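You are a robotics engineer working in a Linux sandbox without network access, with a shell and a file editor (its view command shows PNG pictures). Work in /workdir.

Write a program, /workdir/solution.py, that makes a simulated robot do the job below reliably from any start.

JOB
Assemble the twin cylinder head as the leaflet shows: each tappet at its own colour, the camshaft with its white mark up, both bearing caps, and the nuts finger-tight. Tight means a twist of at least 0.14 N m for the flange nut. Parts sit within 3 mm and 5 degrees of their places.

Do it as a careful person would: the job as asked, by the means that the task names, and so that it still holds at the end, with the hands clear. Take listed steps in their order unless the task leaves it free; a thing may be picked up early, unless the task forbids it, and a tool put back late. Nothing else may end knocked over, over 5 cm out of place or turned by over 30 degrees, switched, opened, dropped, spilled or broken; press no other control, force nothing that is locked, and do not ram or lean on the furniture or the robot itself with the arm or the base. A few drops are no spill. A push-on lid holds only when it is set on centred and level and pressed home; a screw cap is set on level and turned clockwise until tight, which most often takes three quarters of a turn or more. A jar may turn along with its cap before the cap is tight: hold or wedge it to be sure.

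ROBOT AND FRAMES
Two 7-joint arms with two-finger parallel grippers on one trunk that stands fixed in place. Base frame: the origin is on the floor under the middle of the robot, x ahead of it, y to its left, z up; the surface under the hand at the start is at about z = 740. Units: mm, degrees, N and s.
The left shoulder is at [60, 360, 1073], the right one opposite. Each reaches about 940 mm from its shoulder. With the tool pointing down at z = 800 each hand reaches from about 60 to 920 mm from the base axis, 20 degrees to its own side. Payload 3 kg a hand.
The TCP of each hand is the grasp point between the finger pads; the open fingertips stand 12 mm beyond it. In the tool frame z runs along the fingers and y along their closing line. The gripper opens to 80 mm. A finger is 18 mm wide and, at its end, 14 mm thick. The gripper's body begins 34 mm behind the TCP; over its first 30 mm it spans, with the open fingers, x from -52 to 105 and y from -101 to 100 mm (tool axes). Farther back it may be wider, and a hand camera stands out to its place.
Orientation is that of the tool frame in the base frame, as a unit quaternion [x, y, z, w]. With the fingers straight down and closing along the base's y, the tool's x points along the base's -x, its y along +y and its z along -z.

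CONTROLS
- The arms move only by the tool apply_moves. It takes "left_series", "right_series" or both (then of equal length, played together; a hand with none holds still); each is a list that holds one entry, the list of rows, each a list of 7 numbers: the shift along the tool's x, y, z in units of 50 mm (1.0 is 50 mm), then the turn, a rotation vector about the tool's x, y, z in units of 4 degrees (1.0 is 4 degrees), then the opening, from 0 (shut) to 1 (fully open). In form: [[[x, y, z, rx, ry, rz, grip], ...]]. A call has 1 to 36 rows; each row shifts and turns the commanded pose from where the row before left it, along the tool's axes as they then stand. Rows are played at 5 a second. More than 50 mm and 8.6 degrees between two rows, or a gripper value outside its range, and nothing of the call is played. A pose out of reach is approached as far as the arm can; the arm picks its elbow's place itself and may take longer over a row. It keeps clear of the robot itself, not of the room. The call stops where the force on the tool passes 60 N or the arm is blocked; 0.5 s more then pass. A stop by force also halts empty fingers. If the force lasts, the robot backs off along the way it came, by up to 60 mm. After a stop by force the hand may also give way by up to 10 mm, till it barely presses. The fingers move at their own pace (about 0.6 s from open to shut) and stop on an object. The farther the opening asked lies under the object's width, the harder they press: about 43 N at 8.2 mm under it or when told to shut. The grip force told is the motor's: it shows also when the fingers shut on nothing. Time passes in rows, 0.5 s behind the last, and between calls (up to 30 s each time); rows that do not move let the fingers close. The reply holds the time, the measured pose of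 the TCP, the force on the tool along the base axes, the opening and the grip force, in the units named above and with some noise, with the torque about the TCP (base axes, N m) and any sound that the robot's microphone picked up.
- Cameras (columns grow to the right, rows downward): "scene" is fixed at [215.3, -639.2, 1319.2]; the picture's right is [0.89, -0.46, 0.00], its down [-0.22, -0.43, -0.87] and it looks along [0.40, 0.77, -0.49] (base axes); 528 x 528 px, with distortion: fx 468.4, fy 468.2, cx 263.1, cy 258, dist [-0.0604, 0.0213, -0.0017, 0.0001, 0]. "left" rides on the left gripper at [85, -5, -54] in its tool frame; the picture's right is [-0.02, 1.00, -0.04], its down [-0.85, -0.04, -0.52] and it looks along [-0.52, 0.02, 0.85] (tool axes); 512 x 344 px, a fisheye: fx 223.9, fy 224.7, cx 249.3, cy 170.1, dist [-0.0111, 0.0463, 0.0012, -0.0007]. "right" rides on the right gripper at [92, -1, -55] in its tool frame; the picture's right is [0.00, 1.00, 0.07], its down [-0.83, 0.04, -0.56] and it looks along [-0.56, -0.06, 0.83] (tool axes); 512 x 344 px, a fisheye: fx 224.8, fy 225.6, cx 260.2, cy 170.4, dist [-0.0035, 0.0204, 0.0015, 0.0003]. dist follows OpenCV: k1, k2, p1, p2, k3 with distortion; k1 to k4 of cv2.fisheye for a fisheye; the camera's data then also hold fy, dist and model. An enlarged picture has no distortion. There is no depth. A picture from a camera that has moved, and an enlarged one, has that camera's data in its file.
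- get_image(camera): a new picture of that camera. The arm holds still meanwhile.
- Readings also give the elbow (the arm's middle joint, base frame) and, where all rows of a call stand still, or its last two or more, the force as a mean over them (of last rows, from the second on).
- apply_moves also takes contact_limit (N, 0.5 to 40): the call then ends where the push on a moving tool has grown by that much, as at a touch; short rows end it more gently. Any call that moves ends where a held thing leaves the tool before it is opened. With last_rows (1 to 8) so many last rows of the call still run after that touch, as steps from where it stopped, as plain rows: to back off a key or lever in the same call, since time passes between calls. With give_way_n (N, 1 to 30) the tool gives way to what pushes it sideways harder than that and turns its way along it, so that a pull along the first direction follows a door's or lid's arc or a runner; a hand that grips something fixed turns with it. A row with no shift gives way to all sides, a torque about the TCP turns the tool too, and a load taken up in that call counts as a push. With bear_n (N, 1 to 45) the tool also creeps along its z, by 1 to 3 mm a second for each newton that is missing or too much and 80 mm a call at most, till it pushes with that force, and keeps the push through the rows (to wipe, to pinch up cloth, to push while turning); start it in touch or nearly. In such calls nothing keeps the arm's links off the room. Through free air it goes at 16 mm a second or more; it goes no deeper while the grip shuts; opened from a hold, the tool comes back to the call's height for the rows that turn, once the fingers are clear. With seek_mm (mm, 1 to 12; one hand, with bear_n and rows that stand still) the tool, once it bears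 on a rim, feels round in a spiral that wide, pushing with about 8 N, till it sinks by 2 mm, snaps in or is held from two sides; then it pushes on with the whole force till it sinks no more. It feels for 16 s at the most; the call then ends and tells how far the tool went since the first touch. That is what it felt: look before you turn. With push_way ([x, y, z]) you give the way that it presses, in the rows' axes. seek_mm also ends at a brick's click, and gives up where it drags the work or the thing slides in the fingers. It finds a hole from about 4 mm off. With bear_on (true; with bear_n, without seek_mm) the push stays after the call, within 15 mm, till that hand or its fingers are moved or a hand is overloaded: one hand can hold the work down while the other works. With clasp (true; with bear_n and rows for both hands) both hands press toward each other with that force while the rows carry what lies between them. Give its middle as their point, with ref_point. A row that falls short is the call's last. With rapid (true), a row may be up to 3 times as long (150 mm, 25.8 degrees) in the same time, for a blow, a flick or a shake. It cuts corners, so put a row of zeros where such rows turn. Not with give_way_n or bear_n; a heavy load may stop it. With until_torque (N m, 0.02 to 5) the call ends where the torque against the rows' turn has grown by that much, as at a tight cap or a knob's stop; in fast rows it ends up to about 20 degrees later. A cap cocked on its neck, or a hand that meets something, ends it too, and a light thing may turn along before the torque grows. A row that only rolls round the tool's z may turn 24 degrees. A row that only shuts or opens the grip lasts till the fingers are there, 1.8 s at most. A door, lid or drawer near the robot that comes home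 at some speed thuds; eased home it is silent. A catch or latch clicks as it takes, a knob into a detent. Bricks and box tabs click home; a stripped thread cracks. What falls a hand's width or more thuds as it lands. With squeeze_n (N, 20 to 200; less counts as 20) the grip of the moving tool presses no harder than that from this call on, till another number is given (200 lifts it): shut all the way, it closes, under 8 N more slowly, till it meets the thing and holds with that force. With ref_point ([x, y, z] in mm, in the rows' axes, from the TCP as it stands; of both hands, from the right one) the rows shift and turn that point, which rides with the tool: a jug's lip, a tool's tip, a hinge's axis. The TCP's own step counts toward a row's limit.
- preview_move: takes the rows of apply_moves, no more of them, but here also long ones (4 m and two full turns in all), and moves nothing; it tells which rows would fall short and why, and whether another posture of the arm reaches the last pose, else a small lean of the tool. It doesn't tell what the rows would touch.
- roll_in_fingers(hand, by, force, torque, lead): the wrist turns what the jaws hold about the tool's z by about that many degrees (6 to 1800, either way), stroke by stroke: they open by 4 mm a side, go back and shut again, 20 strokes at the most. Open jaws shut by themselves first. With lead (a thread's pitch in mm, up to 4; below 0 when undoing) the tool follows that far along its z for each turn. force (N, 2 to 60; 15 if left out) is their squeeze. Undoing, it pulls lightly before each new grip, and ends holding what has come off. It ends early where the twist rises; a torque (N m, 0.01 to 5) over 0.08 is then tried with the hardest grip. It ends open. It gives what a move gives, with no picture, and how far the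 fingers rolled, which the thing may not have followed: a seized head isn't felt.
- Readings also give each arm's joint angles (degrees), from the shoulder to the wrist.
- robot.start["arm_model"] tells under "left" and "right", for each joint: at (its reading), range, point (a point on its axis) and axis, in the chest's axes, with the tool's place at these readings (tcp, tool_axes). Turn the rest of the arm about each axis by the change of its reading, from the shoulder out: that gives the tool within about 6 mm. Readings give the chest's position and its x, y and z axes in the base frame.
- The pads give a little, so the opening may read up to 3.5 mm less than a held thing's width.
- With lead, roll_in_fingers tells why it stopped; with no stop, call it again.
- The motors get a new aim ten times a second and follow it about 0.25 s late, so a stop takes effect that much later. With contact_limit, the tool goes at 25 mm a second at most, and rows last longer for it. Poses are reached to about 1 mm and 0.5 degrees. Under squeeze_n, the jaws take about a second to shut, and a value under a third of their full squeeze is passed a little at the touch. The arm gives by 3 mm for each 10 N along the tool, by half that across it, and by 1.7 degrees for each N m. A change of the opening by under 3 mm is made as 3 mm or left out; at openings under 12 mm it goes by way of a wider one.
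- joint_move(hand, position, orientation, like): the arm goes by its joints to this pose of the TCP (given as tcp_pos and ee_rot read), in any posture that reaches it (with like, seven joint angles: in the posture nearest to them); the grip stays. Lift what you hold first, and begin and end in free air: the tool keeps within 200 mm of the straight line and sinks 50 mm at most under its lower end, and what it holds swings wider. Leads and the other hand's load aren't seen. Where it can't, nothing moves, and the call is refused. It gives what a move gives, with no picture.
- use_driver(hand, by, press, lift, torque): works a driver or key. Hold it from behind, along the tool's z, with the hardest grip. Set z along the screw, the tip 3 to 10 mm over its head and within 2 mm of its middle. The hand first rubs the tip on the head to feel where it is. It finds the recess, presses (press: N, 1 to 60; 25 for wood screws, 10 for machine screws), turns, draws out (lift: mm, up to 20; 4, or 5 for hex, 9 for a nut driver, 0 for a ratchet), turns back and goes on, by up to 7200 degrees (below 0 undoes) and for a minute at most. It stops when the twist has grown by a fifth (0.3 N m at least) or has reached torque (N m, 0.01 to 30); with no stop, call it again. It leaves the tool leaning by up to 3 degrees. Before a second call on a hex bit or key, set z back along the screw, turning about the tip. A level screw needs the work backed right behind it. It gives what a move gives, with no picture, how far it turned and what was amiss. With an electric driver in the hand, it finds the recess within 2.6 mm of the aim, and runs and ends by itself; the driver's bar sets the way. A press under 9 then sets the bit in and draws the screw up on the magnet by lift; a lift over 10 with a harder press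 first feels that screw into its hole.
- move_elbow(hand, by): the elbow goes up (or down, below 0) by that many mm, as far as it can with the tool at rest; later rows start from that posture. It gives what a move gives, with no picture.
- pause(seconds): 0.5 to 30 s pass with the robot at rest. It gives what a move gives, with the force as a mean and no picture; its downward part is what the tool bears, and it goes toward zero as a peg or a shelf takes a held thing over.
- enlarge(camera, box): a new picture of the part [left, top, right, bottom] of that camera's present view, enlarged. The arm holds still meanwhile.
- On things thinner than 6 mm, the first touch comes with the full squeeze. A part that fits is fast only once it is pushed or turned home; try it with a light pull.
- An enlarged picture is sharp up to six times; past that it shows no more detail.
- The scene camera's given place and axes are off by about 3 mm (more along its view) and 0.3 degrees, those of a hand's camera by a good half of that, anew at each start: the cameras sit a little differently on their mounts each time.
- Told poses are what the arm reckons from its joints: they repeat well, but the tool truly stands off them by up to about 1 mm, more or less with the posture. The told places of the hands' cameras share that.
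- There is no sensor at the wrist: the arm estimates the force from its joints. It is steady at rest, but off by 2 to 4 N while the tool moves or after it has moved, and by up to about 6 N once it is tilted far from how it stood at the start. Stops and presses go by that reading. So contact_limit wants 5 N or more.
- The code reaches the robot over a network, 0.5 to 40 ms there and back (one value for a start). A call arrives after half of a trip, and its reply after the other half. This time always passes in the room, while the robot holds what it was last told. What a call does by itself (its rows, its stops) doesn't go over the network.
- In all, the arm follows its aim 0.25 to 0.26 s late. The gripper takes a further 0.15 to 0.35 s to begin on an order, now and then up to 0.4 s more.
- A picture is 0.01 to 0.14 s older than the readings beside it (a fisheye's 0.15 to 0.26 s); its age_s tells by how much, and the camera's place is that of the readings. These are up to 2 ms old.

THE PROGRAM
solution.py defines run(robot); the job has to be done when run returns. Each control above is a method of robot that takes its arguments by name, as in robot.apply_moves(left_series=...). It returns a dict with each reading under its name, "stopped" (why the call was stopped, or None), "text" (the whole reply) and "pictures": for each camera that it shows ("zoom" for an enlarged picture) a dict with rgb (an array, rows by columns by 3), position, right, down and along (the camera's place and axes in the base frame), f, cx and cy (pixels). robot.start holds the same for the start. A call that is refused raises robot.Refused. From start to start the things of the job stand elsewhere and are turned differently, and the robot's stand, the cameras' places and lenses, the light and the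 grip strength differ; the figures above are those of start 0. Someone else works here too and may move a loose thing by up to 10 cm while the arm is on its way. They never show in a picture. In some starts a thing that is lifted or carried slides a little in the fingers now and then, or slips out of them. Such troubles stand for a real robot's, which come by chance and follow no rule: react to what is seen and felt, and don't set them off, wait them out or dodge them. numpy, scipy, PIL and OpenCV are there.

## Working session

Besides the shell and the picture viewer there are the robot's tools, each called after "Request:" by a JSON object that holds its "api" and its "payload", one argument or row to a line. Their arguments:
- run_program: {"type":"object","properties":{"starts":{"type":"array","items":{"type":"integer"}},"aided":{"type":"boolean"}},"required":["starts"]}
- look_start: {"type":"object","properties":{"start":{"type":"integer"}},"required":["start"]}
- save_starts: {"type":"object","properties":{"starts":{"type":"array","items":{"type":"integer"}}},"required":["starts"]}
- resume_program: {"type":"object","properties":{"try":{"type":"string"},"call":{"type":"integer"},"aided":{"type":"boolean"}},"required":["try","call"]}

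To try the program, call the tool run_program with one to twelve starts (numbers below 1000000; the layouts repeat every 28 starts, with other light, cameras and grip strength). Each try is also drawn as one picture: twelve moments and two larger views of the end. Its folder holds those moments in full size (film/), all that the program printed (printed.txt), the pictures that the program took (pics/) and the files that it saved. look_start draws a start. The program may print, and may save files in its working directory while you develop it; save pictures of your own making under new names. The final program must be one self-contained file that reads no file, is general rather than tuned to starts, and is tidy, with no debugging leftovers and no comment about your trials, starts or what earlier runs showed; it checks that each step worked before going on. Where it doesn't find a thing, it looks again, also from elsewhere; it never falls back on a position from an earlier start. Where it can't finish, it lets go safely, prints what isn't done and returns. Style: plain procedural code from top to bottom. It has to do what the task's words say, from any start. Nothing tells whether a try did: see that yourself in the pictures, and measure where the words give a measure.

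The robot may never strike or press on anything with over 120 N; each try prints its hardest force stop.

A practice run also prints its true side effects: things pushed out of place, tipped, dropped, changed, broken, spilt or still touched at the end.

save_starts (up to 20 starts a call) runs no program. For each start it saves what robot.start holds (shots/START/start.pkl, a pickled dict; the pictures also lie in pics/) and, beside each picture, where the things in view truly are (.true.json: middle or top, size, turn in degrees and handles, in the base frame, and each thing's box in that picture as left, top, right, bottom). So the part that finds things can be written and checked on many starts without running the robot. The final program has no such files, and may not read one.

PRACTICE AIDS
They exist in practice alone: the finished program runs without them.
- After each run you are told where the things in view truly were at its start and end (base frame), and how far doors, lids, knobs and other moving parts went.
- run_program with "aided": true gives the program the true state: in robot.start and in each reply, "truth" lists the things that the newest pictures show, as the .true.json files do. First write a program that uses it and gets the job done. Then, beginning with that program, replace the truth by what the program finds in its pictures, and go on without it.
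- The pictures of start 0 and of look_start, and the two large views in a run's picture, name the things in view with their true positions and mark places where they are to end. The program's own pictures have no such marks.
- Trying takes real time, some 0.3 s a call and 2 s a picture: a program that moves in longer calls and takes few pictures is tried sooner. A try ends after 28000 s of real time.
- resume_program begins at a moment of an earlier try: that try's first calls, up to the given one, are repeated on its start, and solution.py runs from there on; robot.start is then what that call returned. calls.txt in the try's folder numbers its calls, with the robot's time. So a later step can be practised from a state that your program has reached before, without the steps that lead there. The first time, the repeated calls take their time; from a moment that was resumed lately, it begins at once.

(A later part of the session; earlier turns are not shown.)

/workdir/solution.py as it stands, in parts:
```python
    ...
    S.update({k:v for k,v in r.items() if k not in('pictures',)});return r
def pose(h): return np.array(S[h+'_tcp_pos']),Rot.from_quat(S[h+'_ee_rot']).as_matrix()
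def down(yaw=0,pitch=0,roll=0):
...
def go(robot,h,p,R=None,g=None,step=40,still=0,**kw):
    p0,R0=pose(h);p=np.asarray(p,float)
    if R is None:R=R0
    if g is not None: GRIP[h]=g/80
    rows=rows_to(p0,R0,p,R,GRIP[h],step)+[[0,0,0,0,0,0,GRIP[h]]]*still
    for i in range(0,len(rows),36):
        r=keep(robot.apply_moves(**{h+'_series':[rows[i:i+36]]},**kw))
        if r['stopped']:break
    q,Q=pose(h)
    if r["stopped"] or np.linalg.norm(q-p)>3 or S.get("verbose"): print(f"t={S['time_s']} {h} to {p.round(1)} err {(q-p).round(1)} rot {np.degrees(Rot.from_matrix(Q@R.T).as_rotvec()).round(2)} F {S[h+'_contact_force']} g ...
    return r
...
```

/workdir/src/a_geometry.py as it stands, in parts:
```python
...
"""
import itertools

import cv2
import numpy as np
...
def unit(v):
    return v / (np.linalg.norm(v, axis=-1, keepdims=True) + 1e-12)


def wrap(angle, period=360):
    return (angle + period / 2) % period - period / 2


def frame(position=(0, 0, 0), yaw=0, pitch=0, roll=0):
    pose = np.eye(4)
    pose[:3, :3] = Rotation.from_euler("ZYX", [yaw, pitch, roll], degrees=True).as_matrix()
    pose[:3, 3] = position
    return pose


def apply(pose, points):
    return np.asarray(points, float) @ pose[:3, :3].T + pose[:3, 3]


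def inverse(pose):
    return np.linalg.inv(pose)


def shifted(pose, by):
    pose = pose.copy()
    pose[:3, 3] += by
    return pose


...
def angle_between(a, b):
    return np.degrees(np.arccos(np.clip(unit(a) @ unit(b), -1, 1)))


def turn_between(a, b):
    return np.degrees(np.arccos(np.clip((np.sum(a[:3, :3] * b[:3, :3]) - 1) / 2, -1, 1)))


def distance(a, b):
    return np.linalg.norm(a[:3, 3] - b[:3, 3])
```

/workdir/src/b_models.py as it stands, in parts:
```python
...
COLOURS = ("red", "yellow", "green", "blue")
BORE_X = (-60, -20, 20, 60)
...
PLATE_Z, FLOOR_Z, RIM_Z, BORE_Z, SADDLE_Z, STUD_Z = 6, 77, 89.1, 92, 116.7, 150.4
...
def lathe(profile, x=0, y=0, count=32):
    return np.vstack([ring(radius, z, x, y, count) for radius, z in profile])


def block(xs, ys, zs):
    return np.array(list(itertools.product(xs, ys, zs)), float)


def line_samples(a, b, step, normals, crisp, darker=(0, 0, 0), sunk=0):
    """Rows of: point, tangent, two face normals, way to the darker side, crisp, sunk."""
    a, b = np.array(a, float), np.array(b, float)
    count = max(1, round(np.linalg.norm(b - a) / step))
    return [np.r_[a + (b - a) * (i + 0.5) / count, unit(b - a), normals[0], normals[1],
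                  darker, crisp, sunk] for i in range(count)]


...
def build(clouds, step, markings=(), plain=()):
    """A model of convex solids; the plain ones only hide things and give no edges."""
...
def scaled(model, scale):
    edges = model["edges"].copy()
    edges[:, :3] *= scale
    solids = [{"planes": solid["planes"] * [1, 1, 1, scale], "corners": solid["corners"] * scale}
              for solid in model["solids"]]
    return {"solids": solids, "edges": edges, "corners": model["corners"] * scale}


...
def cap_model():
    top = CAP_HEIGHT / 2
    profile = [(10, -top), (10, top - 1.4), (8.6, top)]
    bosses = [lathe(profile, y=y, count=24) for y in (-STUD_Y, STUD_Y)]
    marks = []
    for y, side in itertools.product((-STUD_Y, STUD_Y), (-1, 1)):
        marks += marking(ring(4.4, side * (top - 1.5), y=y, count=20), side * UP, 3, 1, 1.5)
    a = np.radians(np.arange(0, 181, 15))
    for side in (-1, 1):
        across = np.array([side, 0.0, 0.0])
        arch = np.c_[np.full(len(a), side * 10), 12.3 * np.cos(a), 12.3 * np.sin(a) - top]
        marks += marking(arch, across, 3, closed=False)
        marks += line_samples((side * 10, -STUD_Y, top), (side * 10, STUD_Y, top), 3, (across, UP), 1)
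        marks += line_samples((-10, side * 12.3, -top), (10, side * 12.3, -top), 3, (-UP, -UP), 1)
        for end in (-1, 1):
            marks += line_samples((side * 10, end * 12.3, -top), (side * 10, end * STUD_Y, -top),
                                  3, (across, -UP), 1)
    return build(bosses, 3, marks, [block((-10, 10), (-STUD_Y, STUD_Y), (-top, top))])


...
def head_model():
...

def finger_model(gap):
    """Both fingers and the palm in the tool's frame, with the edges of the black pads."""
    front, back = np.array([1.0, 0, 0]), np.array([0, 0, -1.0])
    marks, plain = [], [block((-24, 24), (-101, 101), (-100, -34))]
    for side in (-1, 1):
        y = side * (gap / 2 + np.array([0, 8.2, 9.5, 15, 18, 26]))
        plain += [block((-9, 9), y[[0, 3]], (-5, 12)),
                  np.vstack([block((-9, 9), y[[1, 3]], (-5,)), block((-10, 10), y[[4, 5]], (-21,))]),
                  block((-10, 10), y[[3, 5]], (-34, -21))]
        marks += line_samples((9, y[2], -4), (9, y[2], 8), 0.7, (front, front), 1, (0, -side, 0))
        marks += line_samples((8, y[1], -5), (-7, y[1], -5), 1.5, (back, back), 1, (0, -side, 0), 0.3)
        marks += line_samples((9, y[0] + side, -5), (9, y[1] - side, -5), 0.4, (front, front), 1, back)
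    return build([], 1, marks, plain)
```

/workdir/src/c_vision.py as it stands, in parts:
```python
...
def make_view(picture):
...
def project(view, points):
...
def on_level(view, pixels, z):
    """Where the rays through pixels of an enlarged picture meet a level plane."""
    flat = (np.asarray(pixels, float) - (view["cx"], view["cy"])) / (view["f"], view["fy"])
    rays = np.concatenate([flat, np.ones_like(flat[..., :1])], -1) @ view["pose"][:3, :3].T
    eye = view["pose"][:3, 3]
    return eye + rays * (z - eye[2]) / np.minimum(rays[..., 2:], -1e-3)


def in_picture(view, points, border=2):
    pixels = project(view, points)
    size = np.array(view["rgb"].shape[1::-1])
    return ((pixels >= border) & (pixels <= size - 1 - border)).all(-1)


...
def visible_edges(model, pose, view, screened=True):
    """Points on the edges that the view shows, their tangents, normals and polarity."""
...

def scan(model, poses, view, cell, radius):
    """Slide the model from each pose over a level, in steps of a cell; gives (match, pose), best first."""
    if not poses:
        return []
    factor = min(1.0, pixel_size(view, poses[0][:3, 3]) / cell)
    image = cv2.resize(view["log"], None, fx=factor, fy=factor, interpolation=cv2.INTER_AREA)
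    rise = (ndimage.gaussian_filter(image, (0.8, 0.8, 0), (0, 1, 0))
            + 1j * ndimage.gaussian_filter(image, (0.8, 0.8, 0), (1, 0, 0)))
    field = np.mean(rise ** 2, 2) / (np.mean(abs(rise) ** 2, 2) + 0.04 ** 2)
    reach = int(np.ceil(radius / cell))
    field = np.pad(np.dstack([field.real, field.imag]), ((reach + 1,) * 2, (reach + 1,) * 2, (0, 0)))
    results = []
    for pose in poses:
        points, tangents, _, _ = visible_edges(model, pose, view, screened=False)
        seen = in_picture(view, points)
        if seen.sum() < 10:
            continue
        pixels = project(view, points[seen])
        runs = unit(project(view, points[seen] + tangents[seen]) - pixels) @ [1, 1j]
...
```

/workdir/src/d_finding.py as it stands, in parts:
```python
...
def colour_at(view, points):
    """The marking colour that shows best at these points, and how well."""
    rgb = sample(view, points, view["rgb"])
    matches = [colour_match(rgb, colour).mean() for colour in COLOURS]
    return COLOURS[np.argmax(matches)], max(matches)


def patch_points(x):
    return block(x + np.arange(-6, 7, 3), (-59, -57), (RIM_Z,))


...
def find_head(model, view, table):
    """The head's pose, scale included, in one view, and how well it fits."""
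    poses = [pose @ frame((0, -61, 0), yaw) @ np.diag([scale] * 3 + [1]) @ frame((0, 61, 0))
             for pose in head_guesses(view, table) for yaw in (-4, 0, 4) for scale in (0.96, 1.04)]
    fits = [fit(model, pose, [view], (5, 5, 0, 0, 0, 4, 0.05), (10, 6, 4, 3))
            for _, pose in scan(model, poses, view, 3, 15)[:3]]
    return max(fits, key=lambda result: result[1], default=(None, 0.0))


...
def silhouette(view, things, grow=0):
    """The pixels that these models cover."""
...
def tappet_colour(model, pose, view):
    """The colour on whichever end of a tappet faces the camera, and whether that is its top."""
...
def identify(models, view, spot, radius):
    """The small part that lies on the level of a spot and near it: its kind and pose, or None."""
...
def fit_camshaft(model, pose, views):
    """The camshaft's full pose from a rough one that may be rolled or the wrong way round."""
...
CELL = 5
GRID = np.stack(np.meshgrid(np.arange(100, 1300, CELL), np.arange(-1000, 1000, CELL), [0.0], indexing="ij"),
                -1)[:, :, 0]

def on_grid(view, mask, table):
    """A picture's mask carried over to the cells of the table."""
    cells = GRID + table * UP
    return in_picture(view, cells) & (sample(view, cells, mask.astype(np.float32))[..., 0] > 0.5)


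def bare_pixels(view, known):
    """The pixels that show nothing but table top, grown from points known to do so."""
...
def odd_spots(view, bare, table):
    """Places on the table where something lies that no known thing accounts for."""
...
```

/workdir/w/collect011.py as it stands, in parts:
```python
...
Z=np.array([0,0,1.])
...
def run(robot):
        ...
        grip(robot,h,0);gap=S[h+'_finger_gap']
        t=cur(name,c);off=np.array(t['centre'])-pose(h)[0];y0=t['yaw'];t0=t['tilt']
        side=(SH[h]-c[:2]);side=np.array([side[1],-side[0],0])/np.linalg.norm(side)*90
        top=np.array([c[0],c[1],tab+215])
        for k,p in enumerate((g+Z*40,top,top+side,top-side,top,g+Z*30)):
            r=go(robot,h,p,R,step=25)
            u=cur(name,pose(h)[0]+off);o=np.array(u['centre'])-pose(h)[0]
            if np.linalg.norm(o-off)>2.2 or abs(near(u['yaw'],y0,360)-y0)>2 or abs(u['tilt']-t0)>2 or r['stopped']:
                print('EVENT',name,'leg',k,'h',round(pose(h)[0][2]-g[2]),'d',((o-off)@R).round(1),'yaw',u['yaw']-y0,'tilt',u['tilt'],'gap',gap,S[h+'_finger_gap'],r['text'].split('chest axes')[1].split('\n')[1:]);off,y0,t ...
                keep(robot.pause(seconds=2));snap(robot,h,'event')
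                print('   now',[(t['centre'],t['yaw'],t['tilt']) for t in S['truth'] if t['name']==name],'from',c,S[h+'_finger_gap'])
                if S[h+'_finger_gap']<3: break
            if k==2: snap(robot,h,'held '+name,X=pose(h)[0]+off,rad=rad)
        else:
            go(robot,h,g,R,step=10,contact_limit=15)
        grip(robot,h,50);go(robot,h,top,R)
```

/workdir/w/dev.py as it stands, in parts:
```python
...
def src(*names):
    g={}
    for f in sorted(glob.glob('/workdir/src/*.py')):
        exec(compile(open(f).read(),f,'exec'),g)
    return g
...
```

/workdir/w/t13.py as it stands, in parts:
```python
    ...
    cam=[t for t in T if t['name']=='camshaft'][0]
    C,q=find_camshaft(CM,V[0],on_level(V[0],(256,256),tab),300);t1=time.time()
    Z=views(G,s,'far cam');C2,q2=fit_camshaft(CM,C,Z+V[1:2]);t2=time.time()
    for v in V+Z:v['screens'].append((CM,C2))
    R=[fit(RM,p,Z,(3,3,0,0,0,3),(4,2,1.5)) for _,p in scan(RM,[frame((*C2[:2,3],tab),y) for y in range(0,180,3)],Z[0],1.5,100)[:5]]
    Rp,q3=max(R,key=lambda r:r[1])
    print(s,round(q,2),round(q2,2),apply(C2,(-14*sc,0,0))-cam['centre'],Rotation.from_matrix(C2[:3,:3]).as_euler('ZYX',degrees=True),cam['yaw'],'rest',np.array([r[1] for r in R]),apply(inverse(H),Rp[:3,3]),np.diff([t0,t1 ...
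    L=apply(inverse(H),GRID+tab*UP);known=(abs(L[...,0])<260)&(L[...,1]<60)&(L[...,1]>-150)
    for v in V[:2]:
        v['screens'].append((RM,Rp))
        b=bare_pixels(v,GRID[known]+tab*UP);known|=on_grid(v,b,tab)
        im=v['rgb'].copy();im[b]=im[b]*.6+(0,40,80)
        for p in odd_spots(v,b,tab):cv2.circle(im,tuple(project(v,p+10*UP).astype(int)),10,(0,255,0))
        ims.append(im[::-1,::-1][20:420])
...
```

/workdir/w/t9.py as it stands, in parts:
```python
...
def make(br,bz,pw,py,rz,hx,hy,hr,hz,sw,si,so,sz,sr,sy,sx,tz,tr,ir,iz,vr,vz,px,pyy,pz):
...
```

View /workdir/w/m.png

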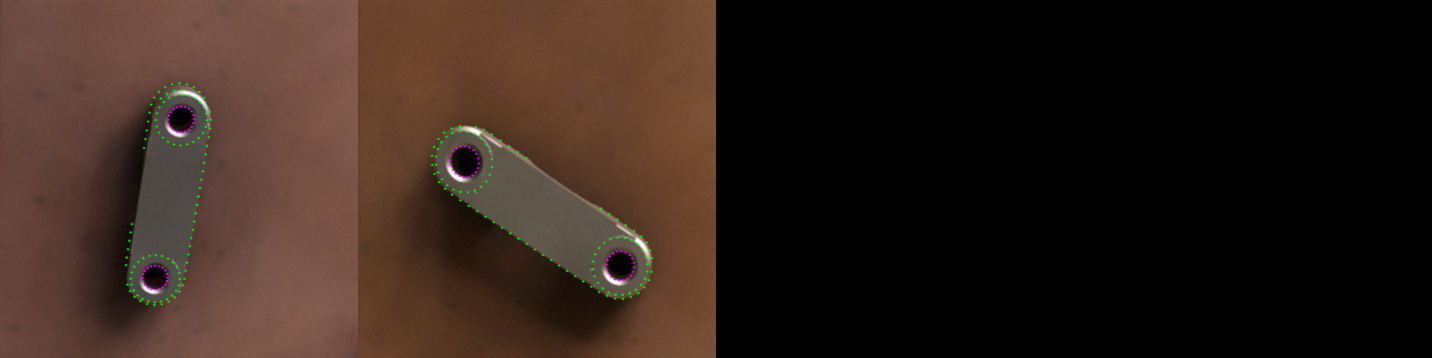

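```bash
cd /workdir; cat > w/ed.py <<'E'
import glob
def rep(a,b,n=1):
    hit=[f for f in sorted(glob.glob('/workdir/src/*.py')) if a in open(f).read()]
    assert len(hit)==1,(hit,a)
    s=open(hit[0]).read();assert n==0 or s.count(a)==n,(s.count(a),a)
    open(hit[0],'w').write(s.replace(a,b))
def fun(name,text):
    import re
    hit=[f for f in sorted(glob.glob('/workdir/src/*.py')) if f'\ndef {name}(' in open(f).read()]
    assert len(hit)==1,(hit,name)
    s=open(hit[0]).read();a=s.index(f'\ndef {name}(')+1;b=s.find('\n\n\n',a);b=len(s) if b<0 else b+3
    open(hit[0],'w').write(s[:a]+(text.strip('\n')+'\n\n\n' if text.strip() else '')+s[b:])
E
python3 - <<'E'
import sys;sys.path.insert(0,'w')
from ed import *
rep('''    marks = []
    for y, side in itertools.product((-STUD_Y''','''    marks = [edge for edge in build(bosses, 3)["edges"] if abs(edge[1]) > STUD_Y]
    for y, side in itertools.product((-STUD_Y''')
rep("build(bosses, 3, marks, [block(","build([], 3, marks, bosses + [block(")
rep("def scan(model, poses, view, cell, radius):","def scan(model, poses, view, cell, radius, ignored=None):")
rep("    reach = int(np.ceil(radius / cell))\n","""    if ignored is not None:
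        field *= 1 - cv2.resize(ignored.astype(np.float32), field.shape[::-1], interpolation=cv2.INTER_AREA)
    reach = int(np.ceil(radius / cell))
""")
fun('find_camshaft','''
def find_long_thing(model, view, spot, radius):
    """The pose of the camshaft or its rest, lying level near a spot, and how well it fits."""
    poses = [frame(spot, yaw) for yaw in range(0, 360, 3)]
    fits = [fit(model, pose, [view], (5, 5, 1, 0, 0, 3), (6, 3, 2))
            for _, pose in scan(model, poses, view, 2, radius, silhouette(view, view["screens"], 2))[:8]]
    return max(fits, key=lambda result: result[1], default=(None, 0.0))
''')
fun('odd_spots','''
def odd_pixels(view, bare):
    """How much each pixel on the table differs from its top, where no known thing accounts for it."""
    top = np.zeros(bare.shape, np.uint8)
    if bare.any():
        cv2.fillConvexPoly(top, cv2.convexHull(cv2.findNonZero(bare.astype(np.uint8))), 1)
    weight = cv2.GaussianBlur(bare.astype(np.float32), (0, 0), 12)[..., None]
    ground = cv2.GaussianBlur(view["log"] * bare[..., None], (0, 0), 12) / (weight + 1e-6)
    odd = np.minimum(np.linalg.norm(view["log"] - ground, axis=2), 0.8)
    return cv2.GaussianBlur(odd * ((top > 0) & ~bare & ~silhouette(view, view["screens"], 3)), (0, 0), 3.5)


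def large_spots(view, odd, level):
    _, _, stats, centres = cv2.connectedComponentsWithStats((odd > 0.25).astype(np.uint8))
    order = 1 + np.argsort(-stats[1:, 4])
    return on_level(view, centres[order[stats[order, 4] > 1800]], level)


def small_spots(view, odd, level):
    rows, columns = np.nonzero((odd > 0.25) & (odd == ndimage.maximum_filter(odd, 15)))
    order = np.argsort(-odd[rows, columns])
    return on_level(view, np.c_[columns, rows][order], level + 10) - 10 * UP
''')
s=open('w/t13.py').read()
a=s.index('    C,q=find_cam');b=s.index("    Z=views")
s=s[:a]+'''    L=apply(inverse(H),GRID+tab*UP);known=(abs(L[...,0])<260)&(L[...,1]<60)&(L[...,1]>-150)
    b=bare_pixels(V[0],GRID[known]+tab*UP)
    R=[find_long_thing(CM,V[0],p,70) for p in large_spots(V[0],odd_pixels(V[0],b),tab+28)];C,q=max(R,key=lambda r:r[1]);q=np.array([r[1] for r in R]);t1=time.time()
'''+s[b:]
s=s.replace("round(q,2)","q").replace("odd_spots(v,b,tab)","small_spots(v,odd_pixels(v,b),tab)")
a=s.index('    R=[fit(RM');b=s.index("    Rp,q3")
s=s[:a]+"    R=[find_long_thing(RM,Z[0],np.r_[C2[:2,3],tab],100)]\n"+s[b:]
open('w/t13.py','w').write(s)
E
rm w/m.png; python3 w/t13.py
```

```text
0 [0.46 0.22] 0.49 [-1.85 -0.36 -2.75] [-94.94  -1.27   0.31] -95.0 rest [0.8] [   0.55 -181.7    -0.56] [1.43 1.99 0.44]
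1 [0.27 0.47] 0.49 [-1.57  0.1  -0.17] [-79.09  -0.4   -0.28] -79.0 rest [0.84] [  -0.08 -181.23   -0.4 ] [1.51 2.17 0.4 ]
2 [0.25 0.24] 0.41 [-0.76 -3.25 -2.02] [91.95  4.02  7.82] 92.0 rest [0.73] [   1.69 -180.74   -0.11] [1.44 2.15 0.44]
3 [0.28 0.43] 0.45 [-1.76 -0.55 -1.6 ] [-89.59   0.05  -0.49] -90.0 rest [0.78] [   0.27 -181.28   -0.31] [1.39 2.07 0.37]
4 [0.26 0.52] 0.48 [ 0.15 -0.98  0.31] [-95.13  -0.14   0.96] -95.0 rest [0.62] [   0.13 -179.19   -0.3 ] [1.46 2.03 0.44]
5 [0.23 0.4  0.21] 0.43 [ 0.11  0.72 -0.83] [-97.15  -0.2   -0.55] -97.0 rest [0.63] [  -0.02 -180.86   -0.28] [2.22 2.17 0.48]
6 [0.3  0.51 0.12] 0.56 [ 0.15 -0.94 -1.93] [-120.84    0.13   -0.2 ] -121.0 rest [0.82] [  -0.24 -179.52   -0.48] [2.34 2.29 0.42]
7 [0.29 0.39] 0.45 [-1.35 -0.2  -1.12] [-95.15   0.01   0.09] -95.0 rest [0.74] [  -1.19 -181.14    0.59] [1.4  2.05 0.4 ]
8 [0.24 0.48] 0.48 [-0.78 -1.19 -1.08] [-86.84  -0.39   0.74] -87.0 rest [0.58] [   0.38 -182.44   -0.28] [1.45 2.12 0.41]
9 [0.26 0.53] 0.58 [0.22 0.72 0.24] [-77.38  -0.05   0.23] -77.0 rest [0.86] [  -0.16 -180.02   -0.13] [1.47 2.05 0.41]
10 [0.25 0.16 0.39] 0.43 [-1.47  0.07 -2.47] [-76.03   0.52  -0.06] -76.0 rest [0.71] [  -1.1  -181.2    -0.12] [2.07 2.08 0.43]
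11 [0.24 0.47] 0.5 [-1.69 -0.46 -1.47] [-77.25  -0.22  -0.23] -77.0 rest [0.79] [   0.04 -181.49   -0.17] [1.44 2.03 0.37]
```

View /workdir/w/m.png

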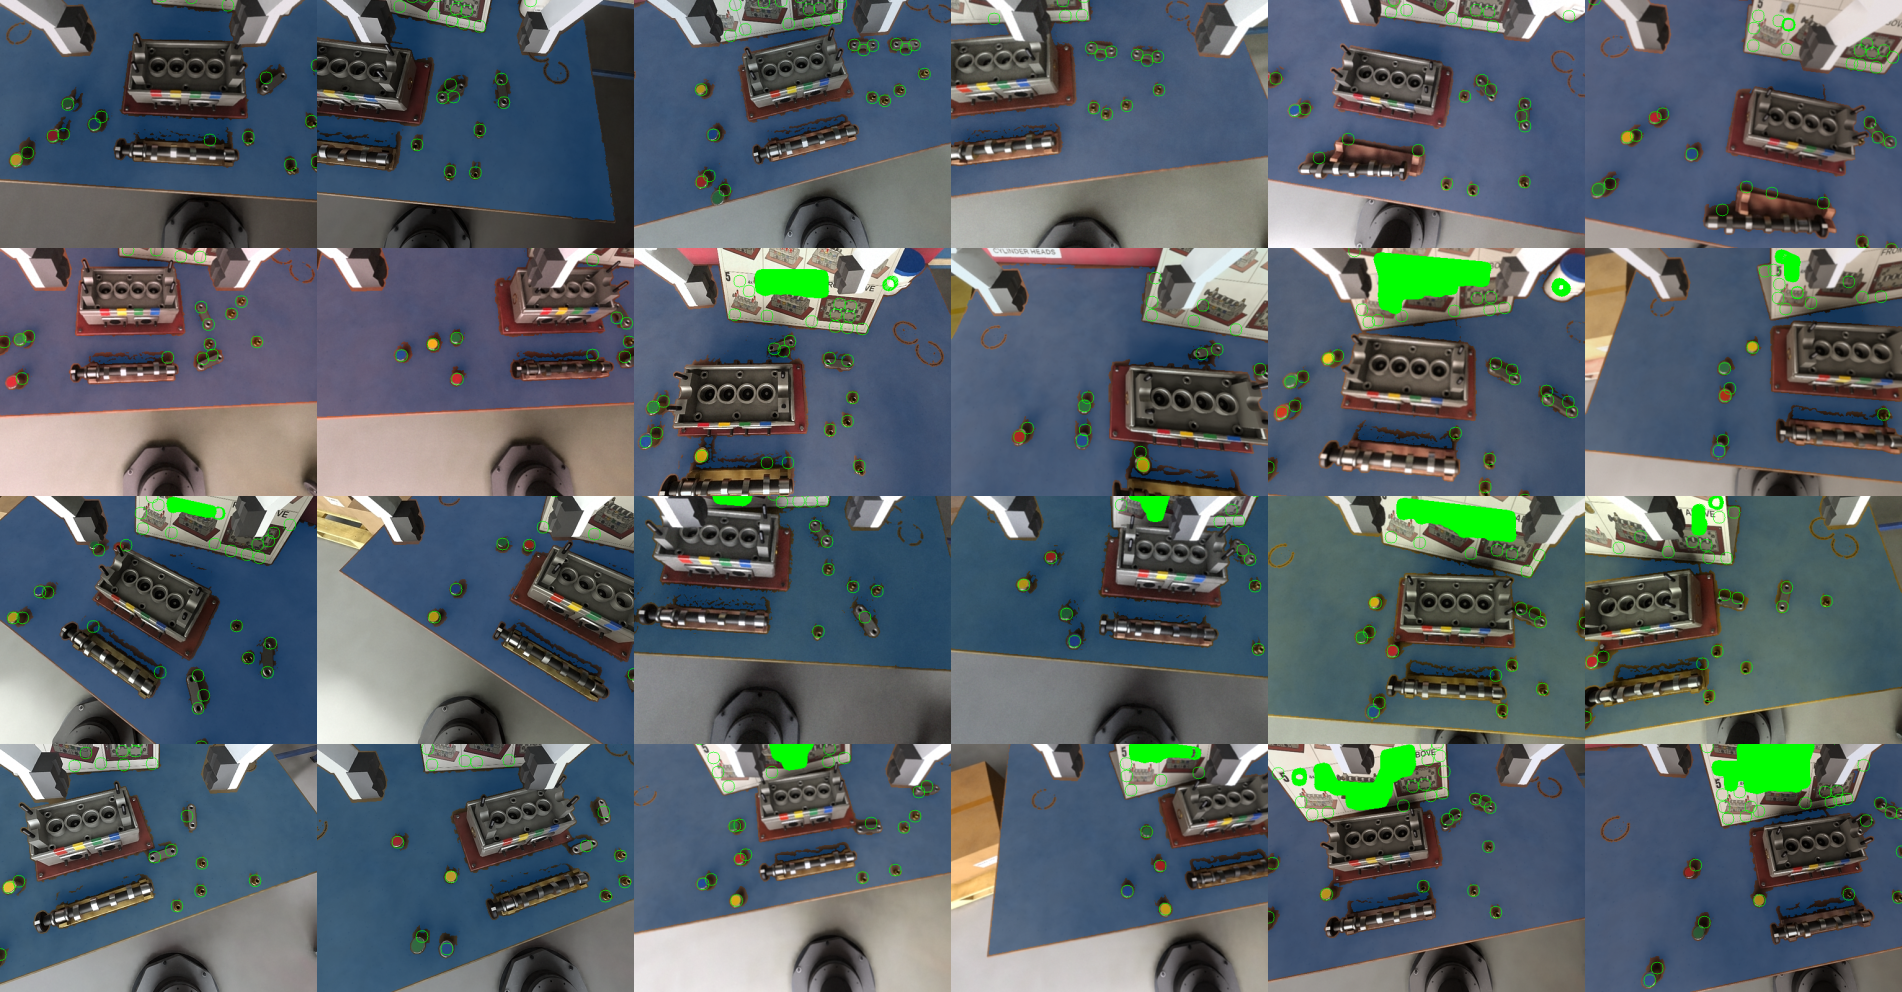

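```bash
cd /workdir; python3 - <<'E'
import sys;sys.path.insert(0,'w')
from ed import *
rep("import itertools\n","import itertools\nfrom types import SimpleNamespace\n")
rep('''def distance(a, b):
    return np.linalg.norm(a[:3, 3] - b[:3, 3])
''','''def distance(a, b):
    return np.linalg.norm(a[:3, 3] - b[:3, 3])


def magnified(pose, factor, centre):
    return frame(centre) @ np.diag([factor, factor, factor, 1]) @ frame(-centre) @ pose


def blend(start, goal, part):
    turn = Rotation.from_matrix(start[:3, :3].T @ goal[:3, :3]).as_rotvec()
    pose = shifted(start, part * (goal - start)[:3, 3])
    pose[:3, :3] = start[:3, :3] @ Rotation.from_rotvec(part * turn).as_matrix()
    return pose


def tool_frame(position, yaw=0, pitch=0, roll=0):
    """A hand with its fingers down; pitch leans it about the closing line, camera up."""
    return frame(position, yaw, 0, roll) @ frame(pitch=pitch + 180)
''')
rep('''    poses = [pose @ frame((0, -61, 0), yaw) @ np.diag([scale] * 3 + [1]) @ frame((0, 61, 0))
''','''    poses = [pose @ frame((0, -61, 0), yaw) @ np.diag([scale, scale, scale, 1]) @ frame((0, 61, 0))
''')
import re
s=open('src/d_finding.py').read()
s=re.sub(r' *if DEBUG:.*\n','',s)
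s+='''def find_leaflet(head, light, bare):
    """The middle of the leaflet's foot: a long border between table and white behind the head."""
    contrast = np.where(bare, -1.0, light)
    points = lattice((-550, 550), (50, 500), (0, 0), CELL)
    best, leaflet = 0.35, None
    for yaw in range(-40, 41, 2):
        pose = head @ frame(yaw=yaw)
        cells = (apply(pose, points) - GRID[0, 0])[..., :2] / CELL
        values = ndimage.map_coordinates(contrast, np.moveaxis(cells[:, :, 0], 2, 0), order=1)
        strips = ndimage.uniform_filter(values, (85, 5), mode="constant")
        match = ndimage.uniform_filter1d(strips[:, 5:] - 0.5 * np.maximum(strips[:, :-5], 0), 9, 0)
        match *= strips[:, :-5] < 0.3 * strips[:, 5:]
        i, j = np.unravel_index(match.argmax(), match.shape)
        if match[i, j] > best:
            best, leaflet = match[i, j], pose @ frame(points[i, j + 2, 0])
    return leaflet


'''
open('src/d_finding.py','w').write(s)
rep('''def line_samples(''','''def lattice(xs, ys, zs, step):
    axes = [np.linspace(low, high, 1 + int(np.ceil(abs(high - low) / step))) for low, high in (xs, ys, zs)]
    return np.stack(np.meshgrid(*axes, indexing="ij"), -1)


def line_samples(''')
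rep('''GRID = np.stack(np.meshgrid(np.arange(100, 1300, CELL), np.arange(-1000, 1000, CELL), [0.0], indexing="ij"),
                -1)[:, :, 0]''','''GRID = lattice((100, 1300), (-1100, 1100), (0, 0), CELL)[:, :, 0]''')
rep('''def finger_model(''','''def leaflet_model():
    """A wedge that holds the leaflet and its stand, from the middle of its foot."""
    section = [(0, 0), (195, 290), (220, 290), (260, 0)]
    return build([np.array([(x, y, z) for x in (-245, 245) for y, z in section], float)], 50)


def finger_model(''')
open('src/b_models.py','a').write('''def shell(xs, ys, zs, step):
    """Points on the faces of a box."""
    points = lattice(xs, ys, zs, step)
    inner = np.zeros(points.shape[:3], bool)
    inner[1:-1, 1:-1, 1:-1] = True
    return points[~inner]


def hand_points(camera, gap):
    """Points all over the fingers, palm, wrist and camera, in the tool's frame."""
    finger = np.vstack([shell((-9, 9), (1, 15), (-5, 12), 4), shell((-10, 10), (13, 21), (-13, -13), 4),
                        shell((-10, 10), (15, 26), (-30, -21), 5)]) + (0, gap / 2, 0)
    return np.vstack([finger, finger * (1, -1, 1),
                      shell((-22, 22), (-102, 102), (-40, -34), 6),
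                      shell((-26, 26), (-102, 102), (-62, -50), 12),
                      shell((-32, 32), (-104, 104), (-100, -75), 13),
                      shell((-54, -32), (-22, 22), (-84, -39), 7),
                      shell((-17, 25), (-18, 18), (-36, 9), 7) + camera,
                      shell((35, 75), (-15, 15), (-135, -85), 15),
                      lathe([(46, -105), (50, -130), (65, -155), (70, -200), (70, -260)], count=24)])


''')
E
cat > src/e_motion.py <<'E'
# ---------------------------------------------------------------- the arms and their cameras


def read_tool(reading, hand):
    pose = frame(reading[hand + "_tcp_pos"])
    pose[:3, :3] = Rotation.from_quat(reading[hand + "_ee_rot"]).as_matrix()
    return pose


def new_arm(robot, hand):
    """An arm's state: aim is the pose it was last told, tool the one it reached."""
    start, joints = robot.start, robot.start["arm_model"][hand]
    tool, lens = read_tool(start, hand), make_view(start["pictures"][hand])
    shoulder = start["chest position"] + np.array(joints["point"][0]) @ np.array(start["chest axes"])
    return SimpleNamespace(
        robot=robot, hand=hand, shoulder=shoulder, twist=np.mean(joints["range"][6]), aim=tool, tool=tool,
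        opening=80.0, gap=80.0, lens=lens, told_mount=inverse(tool) @ lens["pose"],
        mount=inverse(tool) @ lens["pose"], part=None, held=None,
        parking=tool_frame(shoulder + (270, 160 * np.sign(shoulder[1]), 50)))


def note(arm, reply, resync=False):
    arm.tool, arm.gap = read_tool(reply, arm.hand), reply[arm.hand + "_finger_gap"]
    arrived = not reply["stopped"] and distance(arm.tool, arm.aim) < 4 and turn_between(arm.tool, arm.aim) < 1.5
    if resync or not arrived:
        arm.aim = arm.tool
    return arrived


def rows_through(arm, poses):
    rows = []
    for before, after in zip([arm.aim] + poses, poses):
        step = inverse(before) @ after
        turn = Rotation.from_matrix(step[:3, :3]).as_rotvec(degrees=True)
        rows.append(np.r_[step[:3, 3] / 50, turn / 4, arm.opening / 80].tolist())
    return {arm.hand + "_series": [rows]}


def play(arm, poses, **options):
    """Move through the poses, one a row; tells whether the hand got to the last."""
    for first in range(0, len(poses), 36):
        batch = poses[first:first + 36]
        reply = arm.robot.apply_moves(**rows_through(arm, batch), **options)
        arm.aim = batch[-1]
        if not note(arm, reply):
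            return False
    return True


def eased(length, turn, step):
    """Fractions of a move, one a row, so that it starts and ends gently."""
    count = max(1, int(np.ceil(1.5 * max(length / step, turn / 8))))
    share = np.arange(1, count + 1) / count
    return share ** 2 * (3 - 2 * share)


def line(start, goal, step):
    return [blend(start, goal, part) for part in eased(distance(start, goal), turn_between(start, goal), step)]


def move(arm, goal, step=20, **options):
    return play(arm, line(arm.aim, goal, step) + [goal], **options)


def set_fingers(arm, opening):
    arm.opening = float(np.clip(opening, 0, 80))
    play(arm, [arm.aim] * 3)


def to_polar(arm, pose):
    """Azimuth, radius and height about the shoulder, and the tool's twist, pitch and roll."""
    x, y, _ = pose[:3, 3] - arm.shoulder
    azimuth = np.degrees(np.arctan2(y, x))
    yaw = np.degrees(np.arctan2(-pose[0, 1], pose[1, 1]))
    return np.array([azimuth, np.hypot(x, y), pose[2, 3], arm.twist + wrap(yaw - azimuth - arm.twist),
                     *lean_for(pose[2, :3])])


def from_polar(arm, polar):
    azimuth, radius, z, twist, pitch, roll = polar
    return tool_frame(apply(frame(arm.shoulder * (1, 1, 0), azimuth), (radius, 0, z)), azimuth + twist, pitch, roll)


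def lean_for(direction):
    """The pitch and roll at which this direction of the tool points up."""
    x, y, z = direction
    return np.degrees([np.arctan2(x, -z), np.arcsin(np.clip(y, -1, 1))])


def strain(arm, pose):
    """0 where the arm stands at ease, 1 and more where it cannot reach."""
    wrist = pose[:3, 3] - 207 * pose[:3, 2] - arm.shoulder
    outward = unit(wrist * (1, 1, 0))
    twist = np.degrees(np.arctan2(-pose[0, 1], pose[1, 1]) - np.arctan2(wrist[1], wrist[0]))
    wrist -= 88 * unit(outward - pose[:3, 2] * (outward @ pose[:3, 2]))
    nearest = np.linalg.norm(np.r_[wrist[:2], max(wrist[2], 0)])
    return max(0.0, (np.linalg.norm(wrist) - 630) / 75, (290 - nearest) / 60, (abs(wrap(twist - arm.twist)) - 110) / 42)


def sweep(arm, start, goal, step):
    """A way round the shoulder that keeps the wrist within its range."""
    first, last = to_polar(arm, start), to_polar(arm, goal)
    change = last - first
    length = np.linalg.norm([np.radians(change[0]) * max(first[1], last[1]), change[1], change[2]])
    turn = np.linalg.norm([abs(change[0] + change[3]) + 0.5 * abs(change[4]), change[4], change[5]])
    return [from_polar(arm, first + change * part) for part in eased(length, turn, step)]


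def can_follow(arm, stations):
    """Ask the robot whether the hand can go to each of these poses in turn, from above."""
    poses = []
    for start, goal in zip([arm.aim] + stations, stations):
        level = max(start[2, 3], goal[2, 3], min(start[2, 3], goal[2, 3]) + 60)
        way = sweep(arm, at_height(start, level), at_height(goal, level), 45)
        poses += [at_height(start, level)] + way[:-1][len(way) // 8::len(way) // 8 + 1] + [way[-1], goal]
    try:
        reply = arm.robot.preview_move(**rows_through(arm, poses))
    except arm.robot.Refused:
        return False
    return not any("fall short" in key for key in reply)


def at_height(pose, z):
    return shifted(pose, (z - pose[2, 3]) * UP)


def known_things(world, without=None):
    held = [arm.part for arm in world.arms] + [without]
    return world.fixtures + [(part.model, part.pose) for part in world.parts
                             if not any(part is other for other in held)]


def clearance(points, things, limit=25):
    """The least room between the points and the things, up to a limit."""
    for model, pose in things:
        local = apply(inverse(pose), points)
        local = local[within(local, model["corners"], limit)]
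        for solid in model["solids"] if len(local) else ():
            near = local[within(local, solid["corners"], max(limit, 0))]
            if len(near):
                limit = min(limit, (near @ solid["planes"][:, :3].T + solid["planes"][:, 3]).max(1).min())
    return limit


def within(points, corners, margin):
    return ((points > corners.min(0) - margin) & (points < corners.max(0) + margin)).all(1)


def body_of(arm, opening):
    return hand_points(arm.mount[:3, 3], opening)


def travel(world, arm, goal):
    """Go up, over everything and down to the goal; the other hand makes way first."""
    for other in world.arms:
        if other is not arm and goal is not arm.parking and distance(other.aim, other.parking) > 30:
            travel(world, other, other.parking)
    things = known_things(world)
    body = body_of(arm, max(arm.gap, arm.opening))
    if arm.part:
        body = np.vstack([body, apply(arm.held, arm.part.model["edges"][:, :3])])
    start = arm.aim
    for level in max(start[2, 3], goal[2, 3]) + np.arange(0, 360, 30):
        across = sweep(arm, at_height(start, level), at_height(goal, level), 45)
        if all(clearance(apply(pose, body), things) > 18 for pose in across):
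            break
    down = line(at_height(goal, level), goal, 35)
    free = list(itertools.takewhile(lambda pose: clearance(apply(pose, body), things) > 10, down))
    way = line(start, at_height(start, level), 30) + across + free
    return play(arm, way + way[-1:]) and (len(free) == len(down) or move(arm, goal, 8, contact_limit=12))


def picture(world, arm, point, radius, without=None):
    """An enlarged view of the room round a point; what else is known may hide things in it."""
    ball = point + radius * unit(shell((-1, 1), (-1, 1), (-1, 1), 0.5))
    pixels = project(dict(arm.lens, pose=arm.tool @ arm.mount), ball)
    middle, (height, _, _) = arm.lens["cx"], arm.lens["rgb"].shape
    low = np.clip(pixels.min(0), (middle - 210, 0), (middle + 190, height - 20))
    high = np.clip(pixels.max(0), low + 20, (middle + 210, height))
    reply = arm.robot.enlarge(camera=arm.hand, box=[int(value) for value in (*low, *high)])
    view = make_view(reply["pictures"]["zoom"])
    view["tool"] = view["pose"] @ inverse(arm.told_mount)
    view["pose"] = view["tool"] @ arm.mount
    view["fingers"] = [(finger_model(arm.gap), view["tool"])]
    view["screens"] = view["fingers"] + known_things(world, without)
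    return view


def calibrate_camera(world, arm):
    """Find where the camera truly sits from how it sees the open fingers."""
    for opening in (80, 60, 40):
        set_fingers(arm, opening)
        view = dict(picture(world, arm, arm.tool[:3, 3], opening / 2 + 16), pose=arm.mount, screens=[])
        error, score = fit(finger_model(arm.gap), np.eye(4), [view], (3, 3, 3, 0.05, 0.05, 0.05),
                           (5, 3, 1.5, 0.8), pivot=arm.mount[:3, 3])
        if score > 0.7:
            arm.mount = inverse(error) @ arm.mount
            return


def go_and_see(world, eye, target, arms=None):
    """Bring a camera as near to the eye point as an arm allows, facing the target; gives that arm."""
    options = []
    for arm, back, yaw, pitch in itertools.product(arms or world.arms, (0, -60, 60, -120, 120, 200, 300, 400),
                                                   range(-180, 180, 20), (0, 12, 24)):
        place = eye - back * unit((eye - arm.shoulder) * (1, 1, 0))
        pose = tool_frame(place, yaw, pitch) @ frame(-arm.mount[:3, 3])
        askew = angle_between(target - place, pose[:3, :3] @ (-0.36, 0, 0.93))
        effort = strain(arm, pose)
        if effort < 0.9:
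            switch = distance(arm.aim, arm.parking) < 30
            cost = abs(back) / 20 + (askew / 12) ** 2 + 2 * effort + turn_between(arm.aim, pose) / 50 + switch
            options.append((cost, arm, pose))
    things = known_things(world)
    options = ((arm, pose) for _, arm, pose in sorted(options, key=lambda option: option[0])
               if clearance(apply(pose, body_of(arm, 80)), things) > 20)
    for arm, pose in itertools.islice(options, 0, 40, 4):
        arm.opening = 80.0
        if can_follow(arm, [pose]) and travel(world, arm, pose):
            return arm
    raise RuntimeError("no hand gets to where it could see the work")


E
cat > src/f_survey.py <<'E'
# ---------------------------------------------------------------- getting to know the work place

EYE_HEIGHT = 420
NEEDED = {"tappet": 4, "camshaft": 1, "cap": 2, "nut": 4}


def over_head(world, x, y, z=0):
    return apply(world.head, (x, y, z))


def spot_head(world, model):
    """Look over the table from one place after another until the head shows."""
    for x, y in itertools.product((490, 620, 380), (130, -130, 400, -400)):
        target = np.array([x + 70, y, world.table])
        arm = go_and_see(world, np.array([x, y, world.table + EYE_HEIGHT]), target)
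        view = picture(world, arm, target, 250)
        pose, score = find_head(model, view, world.table)
        if score > 0.35:
            return pose, view
    raise RuntimeError("the cylinder head is nowhere to be seen")


def measure_head(world):
    """Find the head's pose, the scale of the set, the colours' order and the leaflet."""
    model = head_model()
    pose, first = spot_head(world, model)
    arm = min(world.arms, key=lambda arm: np.linalg.norm(arm.shoulder - pose[:3, 3]))
    close, wide = [], []
    for x, y in ((-150, -60), (150, -60), (0, 40)):
        middle = apply(pose, (0, 0, RIM_Z))
        go_and_see(world, apply(pose, (x, y, 0)) + EYE_HEIGHT * UP, apply(pose, (x / 2, 70, 0)), [arm])
        close.append(dict(picture(world, arm, middle, 150), arm=arm))
        wide.append(picture(world, arm, apply(pose, (x / 2, 70, 0)), 290))
        starts = [magnified(pose, factor, first["pose"][:3, 3]) for factor in np.arange(0.94, 1.07, 0.02)]
        pose, _ = max((fit(model, start, [first] + close, (5, 5, 10, 0, 0, 2, 0.04), (8, 5, 3))
                       for start in starts), key=lambda result: result[1])
    pose, score = fit(model, pose, close, (3, 3, 5, 0, 0, 1, 0.02), (3, 1.5, 1.5))
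    world.colours = [max((colour_at(view, apply(pose, patch_points(x))) for view in close),
                         key=lambda result: result[1])[0] for x in BORE_X]
    if score < 0.3 or set(world.colours) != set(COLOURS):
        raise RuntimeError("the cylinder head does not look as expected")
    world.scale, world.table, world.bare_head = pose[2, 2], pose[2, 3], close
    world.head = magnified(pose, 1 / world.scale, pose[:3, 3])
    world.models = {name: scaled(make(), world.scale) for name, make in (
        ("head", head_model), ("rest", rest_model), ("tappet", tappet_model), ("camshaft", camshaft_model),
        ("cap", cap_model), ("nut", nut_model))}
    world.fixtures.append((world.models["head"], world.head))
    light = np.zeros(GRID.shape[:2], bool)
    for view in wide:
        view["screens"] = view["fingers"] + world.fixtures
        bare = map_table(world, view)
        palest = view["log"].min(2)
        if bare.any():
            white = (palest > np.median(palest[bare]) + 0.5) & ~silhouette(view, view["screens"], 4)
            light |= on_grid(view, white, world.table)
    leaflet = find_leaflet(world.head, light, world.bare)
    if leaflet is not None:
        world.fixtures.append((leaflet_model(), leaflet))


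def map_table(world, view):
    """Add the bare table that a view shows to the map; gives its pixels."""
    round_head = apply(world.head, lattice((-250, 250), (-140, 80), (0, 0), 10).reshape(-1, 3))
    bare = bare_pixels(view, np.vstack([round_head, GRID[world.bare] + world.table * UP]))
    world.bare |= on_grid(view, bare, world.table)
    return bare


def add_part(world, kind, pose, view):
    model = world.models[kind]
    colour = tappet_colour(model, pose, view)[0] if kind == "tappet" else None
    world.parts.append(SimpleNamespace(kind=kind, model=model, pose=pose, colour=colour, seated=False))


def forget(world, part):
    world.parts = [other for other in world.parts if other is not part]
    world.last_seen = part.pose[:3, 3]


def missing(world):
    return [kind for kind, count in NEEDED.items() if sum(part.kind == kind for part in world.parts) < count]


def find_camshaft(world, arm, view, bare):
    model = world.models["camshaft"]
    for spot in large_spots(view, odd_pixels(view, bare), world.table + 28)[:3]:
        pose, _ = find_long_thing(model, view, spot, 70)
        if pose is not None:
            close = picture(world, arm, apply(pose, (-14, 0, 0)), 160)
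            pose, score = fit_camshaft(model, pose, [close])
            if score > 0.33:
                add_part(world, "camshaft", pose, close)
                return


def find_rest(world, arm, view, bare):
    spots = [part.pose[:3, 3] for part in world.parts if part.kind == "camshaft"]
    for spot in spots + list(large_spots(view, odd_pixels(view, bare), world.table)[:2]):
        spot = np.r_[spot[:2], world.table]
        if in_picture(view, spot, 40):
            pose, score = find_long_thing(world.models["rest"], picture(world, arm, spot, 170), spot, 100)
            if score > 0.48:
                world.rest = pose
                world.fixtures.append((world.models["rest"], pose))
                return


def look_over_table(world, arm, target, radius):
    """From where the hand stands, map the table round a target and name what lies there."""
    view = picture(world, arm, target, radius)
    bare = map_table(world, view)
    if "camshaft" in missing(world):
        find_camshaft(world, arm, view, bare)
    if world.rest is None and "camshaft" not in missing(world):
        view["screens"] = view["fingers"] + known_things(world)
        find_rest(world, arm, view, bare)
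    models = {kind: world.models[kind] for kind in ("tappet", "cap", "nut")}
    tried = []
    while set(missing(world)) & set(models) and len(tried) < 18:
        view["screens"] = view["fingers"] + known_things(world)
        spots = [spot for spot in small_spots(view, odd_pixels(view, bare), world.table)
                 if np.linalg.norm(spot - target) < radius and all(np.linalg.norm(spot - old) > 22 for old in tried)]
        if not spots:
            return
        tried.append(spots[0])
        close = picture(world, arm, spots[0] + 10 * UP, 75)
        found = identify(models, close, spots[0], 30)
        if found and found[0] in missing(world) and has_room(world, models[found[0]], found[1]):
            add_part(world, *found, close)


def has_room(world, model, pose):
    """Whether a part could lie here without being inside a known thing."""
    return clearance(apply(pose, 0.6 * model["corners"]), known_things(world)) > 0


def survey(world):
    """Look for every part that is not accounted for, first where one was last seen."""
    stations = [over_head(world, x, y) for x, y in ((0, -130), (-270, -70), (270, -70), (200, 90), (-200, 90),
                                                    (0, 110), (430, -20), (-430, -20), (150, -220), (-150, -220))]
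    if world.last_seen is not None:
        stations.append(np.r_[world.last_seen[:2], world.table])
        stations.sort(key=lambda station: np.linalg.norm(station - world.last_seen))
    for station in stations:
        if not missing(world):
            return
        arm = go_and_see(world, station + EYE_HEIGHT * UP, station)
        look_over_table(world, arm, station, 240)


E
cat > src/z_run.py <<'E'
def run(robot):
    arms = [new_arm(robot, hand) for hand in ("left", "right")]
    world = SimpleNamespace(arms=arms, table=740.0, fixtures=[], parts=[], rest=None, last_seen=None,
                            bare=np.zeros(GRID.shape[:2], bool))
    for arm in arms:
        calibrate_camera(world, arm)
    measure_head(world)
    survey(world)
E
cat > w/debug.py <<'E'


# ================================================================ development wrappers
import time as _time, pickle as _pickle, os as _os, traceback as _tb
from PIL import Image as _Image
np.set_printoptions(precision=2, suppress=True, linewidth=200)
_D = dict(n=0, calls=0, t=0, truth=[], world=None, depth=0, pics=0, t0=_time.time(), reply={}, events=[])
def _log(*a):
    with open('debug.txt', 'a') as f: print('%4d %5.0f' % (_D['calls'], _D['t']), '  ' * _D['depth'], *a, file=f)
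def _fmt(x):
    if isinstance(x, np.ndarray) and x.shape == (4, 4):
        return 'P(%s y%.1f t%.1f)' % (x[:3, 3].round(1), np.degrees(np.arctan2(-x[0,1],x[1,1])), angle_between(x[:3, 2], UP))
    if isinstance(x, np.ndarray): return str(x.round(2)) if x.size < 8 else 'arr'
    if isinstance(x, SimpleNamespace):
        if hasattr(x, 'arms'): _D['world'] = x; return ''
        if hasattr(x, 'hand'): return x.hand
        return '{' + ' '.join(_fmt(v) for k, v in vars(x).items() if k not in ('model','views')) + '}'
    if isinstance(x, dict): return ''
    if isinstance(x, (list, tuple)): return '(' + ','.join(_fmt(v) for v in x[:4]) + ')'
    if isinstance(x, (float, np.floating)): return '%.2f' % x
    return str(x)
def _trace(name, pre=True):
    if name not in globals(): return
    f = globals()[name]
    def g(*a, **k):
        s = name + ' ' + ' '.join(_fmt(v) for v in a) + ''.join(' %s=%s' % (n, _fmt(v)) for n, v in k.items()); t = _time.process_time()
        if pre: _log(s)
        _D['depth'] += 1
        try: r = f(*a, **k)
        finally: _D['depth'] -= 1
        _log(('<' + name) if pre else s, '->', _fmt(r), '[%.1fs]' % (_time.process_time() - t) if _time.process_time() - t > 1 else '')
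        if name in _EVENT and not r: _D['events'].append('%s@%d' % (name, _D['calls']))
        return r
    globals()[name] = g
_EVENT = ('pick', 'insert', 'set_down', 'is_seated', 'tighten', 'travel', 'line_up', 'lower_in')
for _n in ('measure_head survey go_and_see install pick insert set_down tighten line_up lower_in is_seated plan_grasp search_head press_home').split(): _trace(_n)
for _n in ('find_head find_leaflet identify fit_camshaft find_long_thing can_follow travel look_again measure_held locate_head forget seat_error').split(): _trace(_n, False)
_fit = fit; _picture = picture; _last = []
def picture(*a, **k):
    _flush()
    v = _picture(*a, **k); v['id'] = _D['calls']; v['best'] = {}; _last.append(v)
    if _D.get('keep'): _pickle.dump({k: x for k, x in v.items() if k in ('f','fy','cx','cy','pose','tool','fisheye')} | dict(truth=_D['truth'], gap=a[1].gap), open('v%04d.pkl' % v['id'], 'wb'))
    return v
def fit(model, pose, views, *a, **k):
    r = _fit(model, pose, views, *a, **k)
    for v in views:
        key = len(model['edges'])
        if 'best' in v and r[1] >= v['best'].get(key, (0, 0, 0.2))[2]: v['best'][key] = (model, r[0], r[1], v['pose'], list(v['screens']))
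    return r
def _flush(keep=3):
    while len(_last) > keep:
        v = _last.pop(0); im = np.ascontiguousarray(v['rgb']).copy()
        for j, (m, T, s, P, sc) in enumerate(v['best'].values()):
            w = dict(v, pose=P, screens=sc); c = [(0, 255, 0), (255, 0, 255), (0, 255, 255)][j % 3]
            for u in project(w, visible_edges(m, T, w)[0]): cv2.circle(im, (int(u[0] * 8), int(u[1] * 8)), 7, c, -1, cv2.LINE_AA, 3)
            cv2.putText(im, '%.2f' % s, (70 + 60 * j, 18), 0, .6, c, 2)
        cv2.putText(im, '%d' % v['id'], (2, 18), 0, .6, (255, 255, 0), 2)
        _Image.fromarray(im).save('o%04d.jpg' % v['id'], quality=80)
class _Robot:
    def __init__(self, r): self._r = r
    def __getattr__(self, n):
        x = getattr(self._r, n)
        if n in ('start', 'Refused'): return x
        def g(**k):
            if n == 'apply_moves' and '_hook' in globals(): _hook(self._r, k)
            r = x(**k); _D['calls'] += 1; _D['t'] = r.get('time_s', _D['t']); _D['truth'] = r.get('truth', _D['truth'])
            h = k.get('hand') or ('left' if 'left_series' in k else 'right')
            if n == 'preview_move':
                if any('fall short' in q for q in r): _log('  preview:', r['text'][:230].replace('\n', ' '))
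            elif n != 'enlarge' and (r['stopped'] or n != 'apply_moves' or len(k) > 1):
                _log('  *', n, {a: b for a, b in k.items() if 'series' not in a}, r[h + '_tcp_pos'], 'F', r[h + '_contact_force'], 'gap', r[h + '_finger_gap'], r['text'].split('chest axes')[-1].split('\n')[1:])
            elif 'heard' in r['text']: _log('  * heard', r['text'].split('heard')[1][:60])
            return r
        return g
_run = run
def run(robot):
    try: _run(_Robot(robot))
    finally:
        _flush(0); w = _D['world']
        if w is not None and hasattr(w, 'head'):
            _log('head', _fmt(w.head), w.scale, [_fmt(p) for _, p in w.fixtures[1:]])
            for p in w.parts: _log(_fmt(p), (apply(inverse(w.head), p.pose[:3, 3]) / w.scale).round(1))
            _Image.fromarray((w.bare[::-1, ::-1] * 255).astype(np.uint8)).save('bare.png')
            for a in w.arms: a.robot = None; a.lens = {k: v for k, v in a.lens.items() if k != 'log'}
            w.bare_head = [{k: x for k, x in v.items() if k not in ('log', 'best')} for v in w.bare_head]
            _pickle.dump(w, open('world.pkl', 'wb'))
        print('real %.0f cpu %.0f' % (_time.time() - _D['t0'], _time.process_time()), *_D['events'])
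E
cat > w/build.sh <<'E'
#!/bin/bash
cd /workdir; cat src/*.py > solution.py; for f in "$@"; do cat w/$f.py >> solution.py; done; python3 -c "import solution"
E
chmod +x w/build.sh; w/build.sh debug
```

```text
(no output)
```

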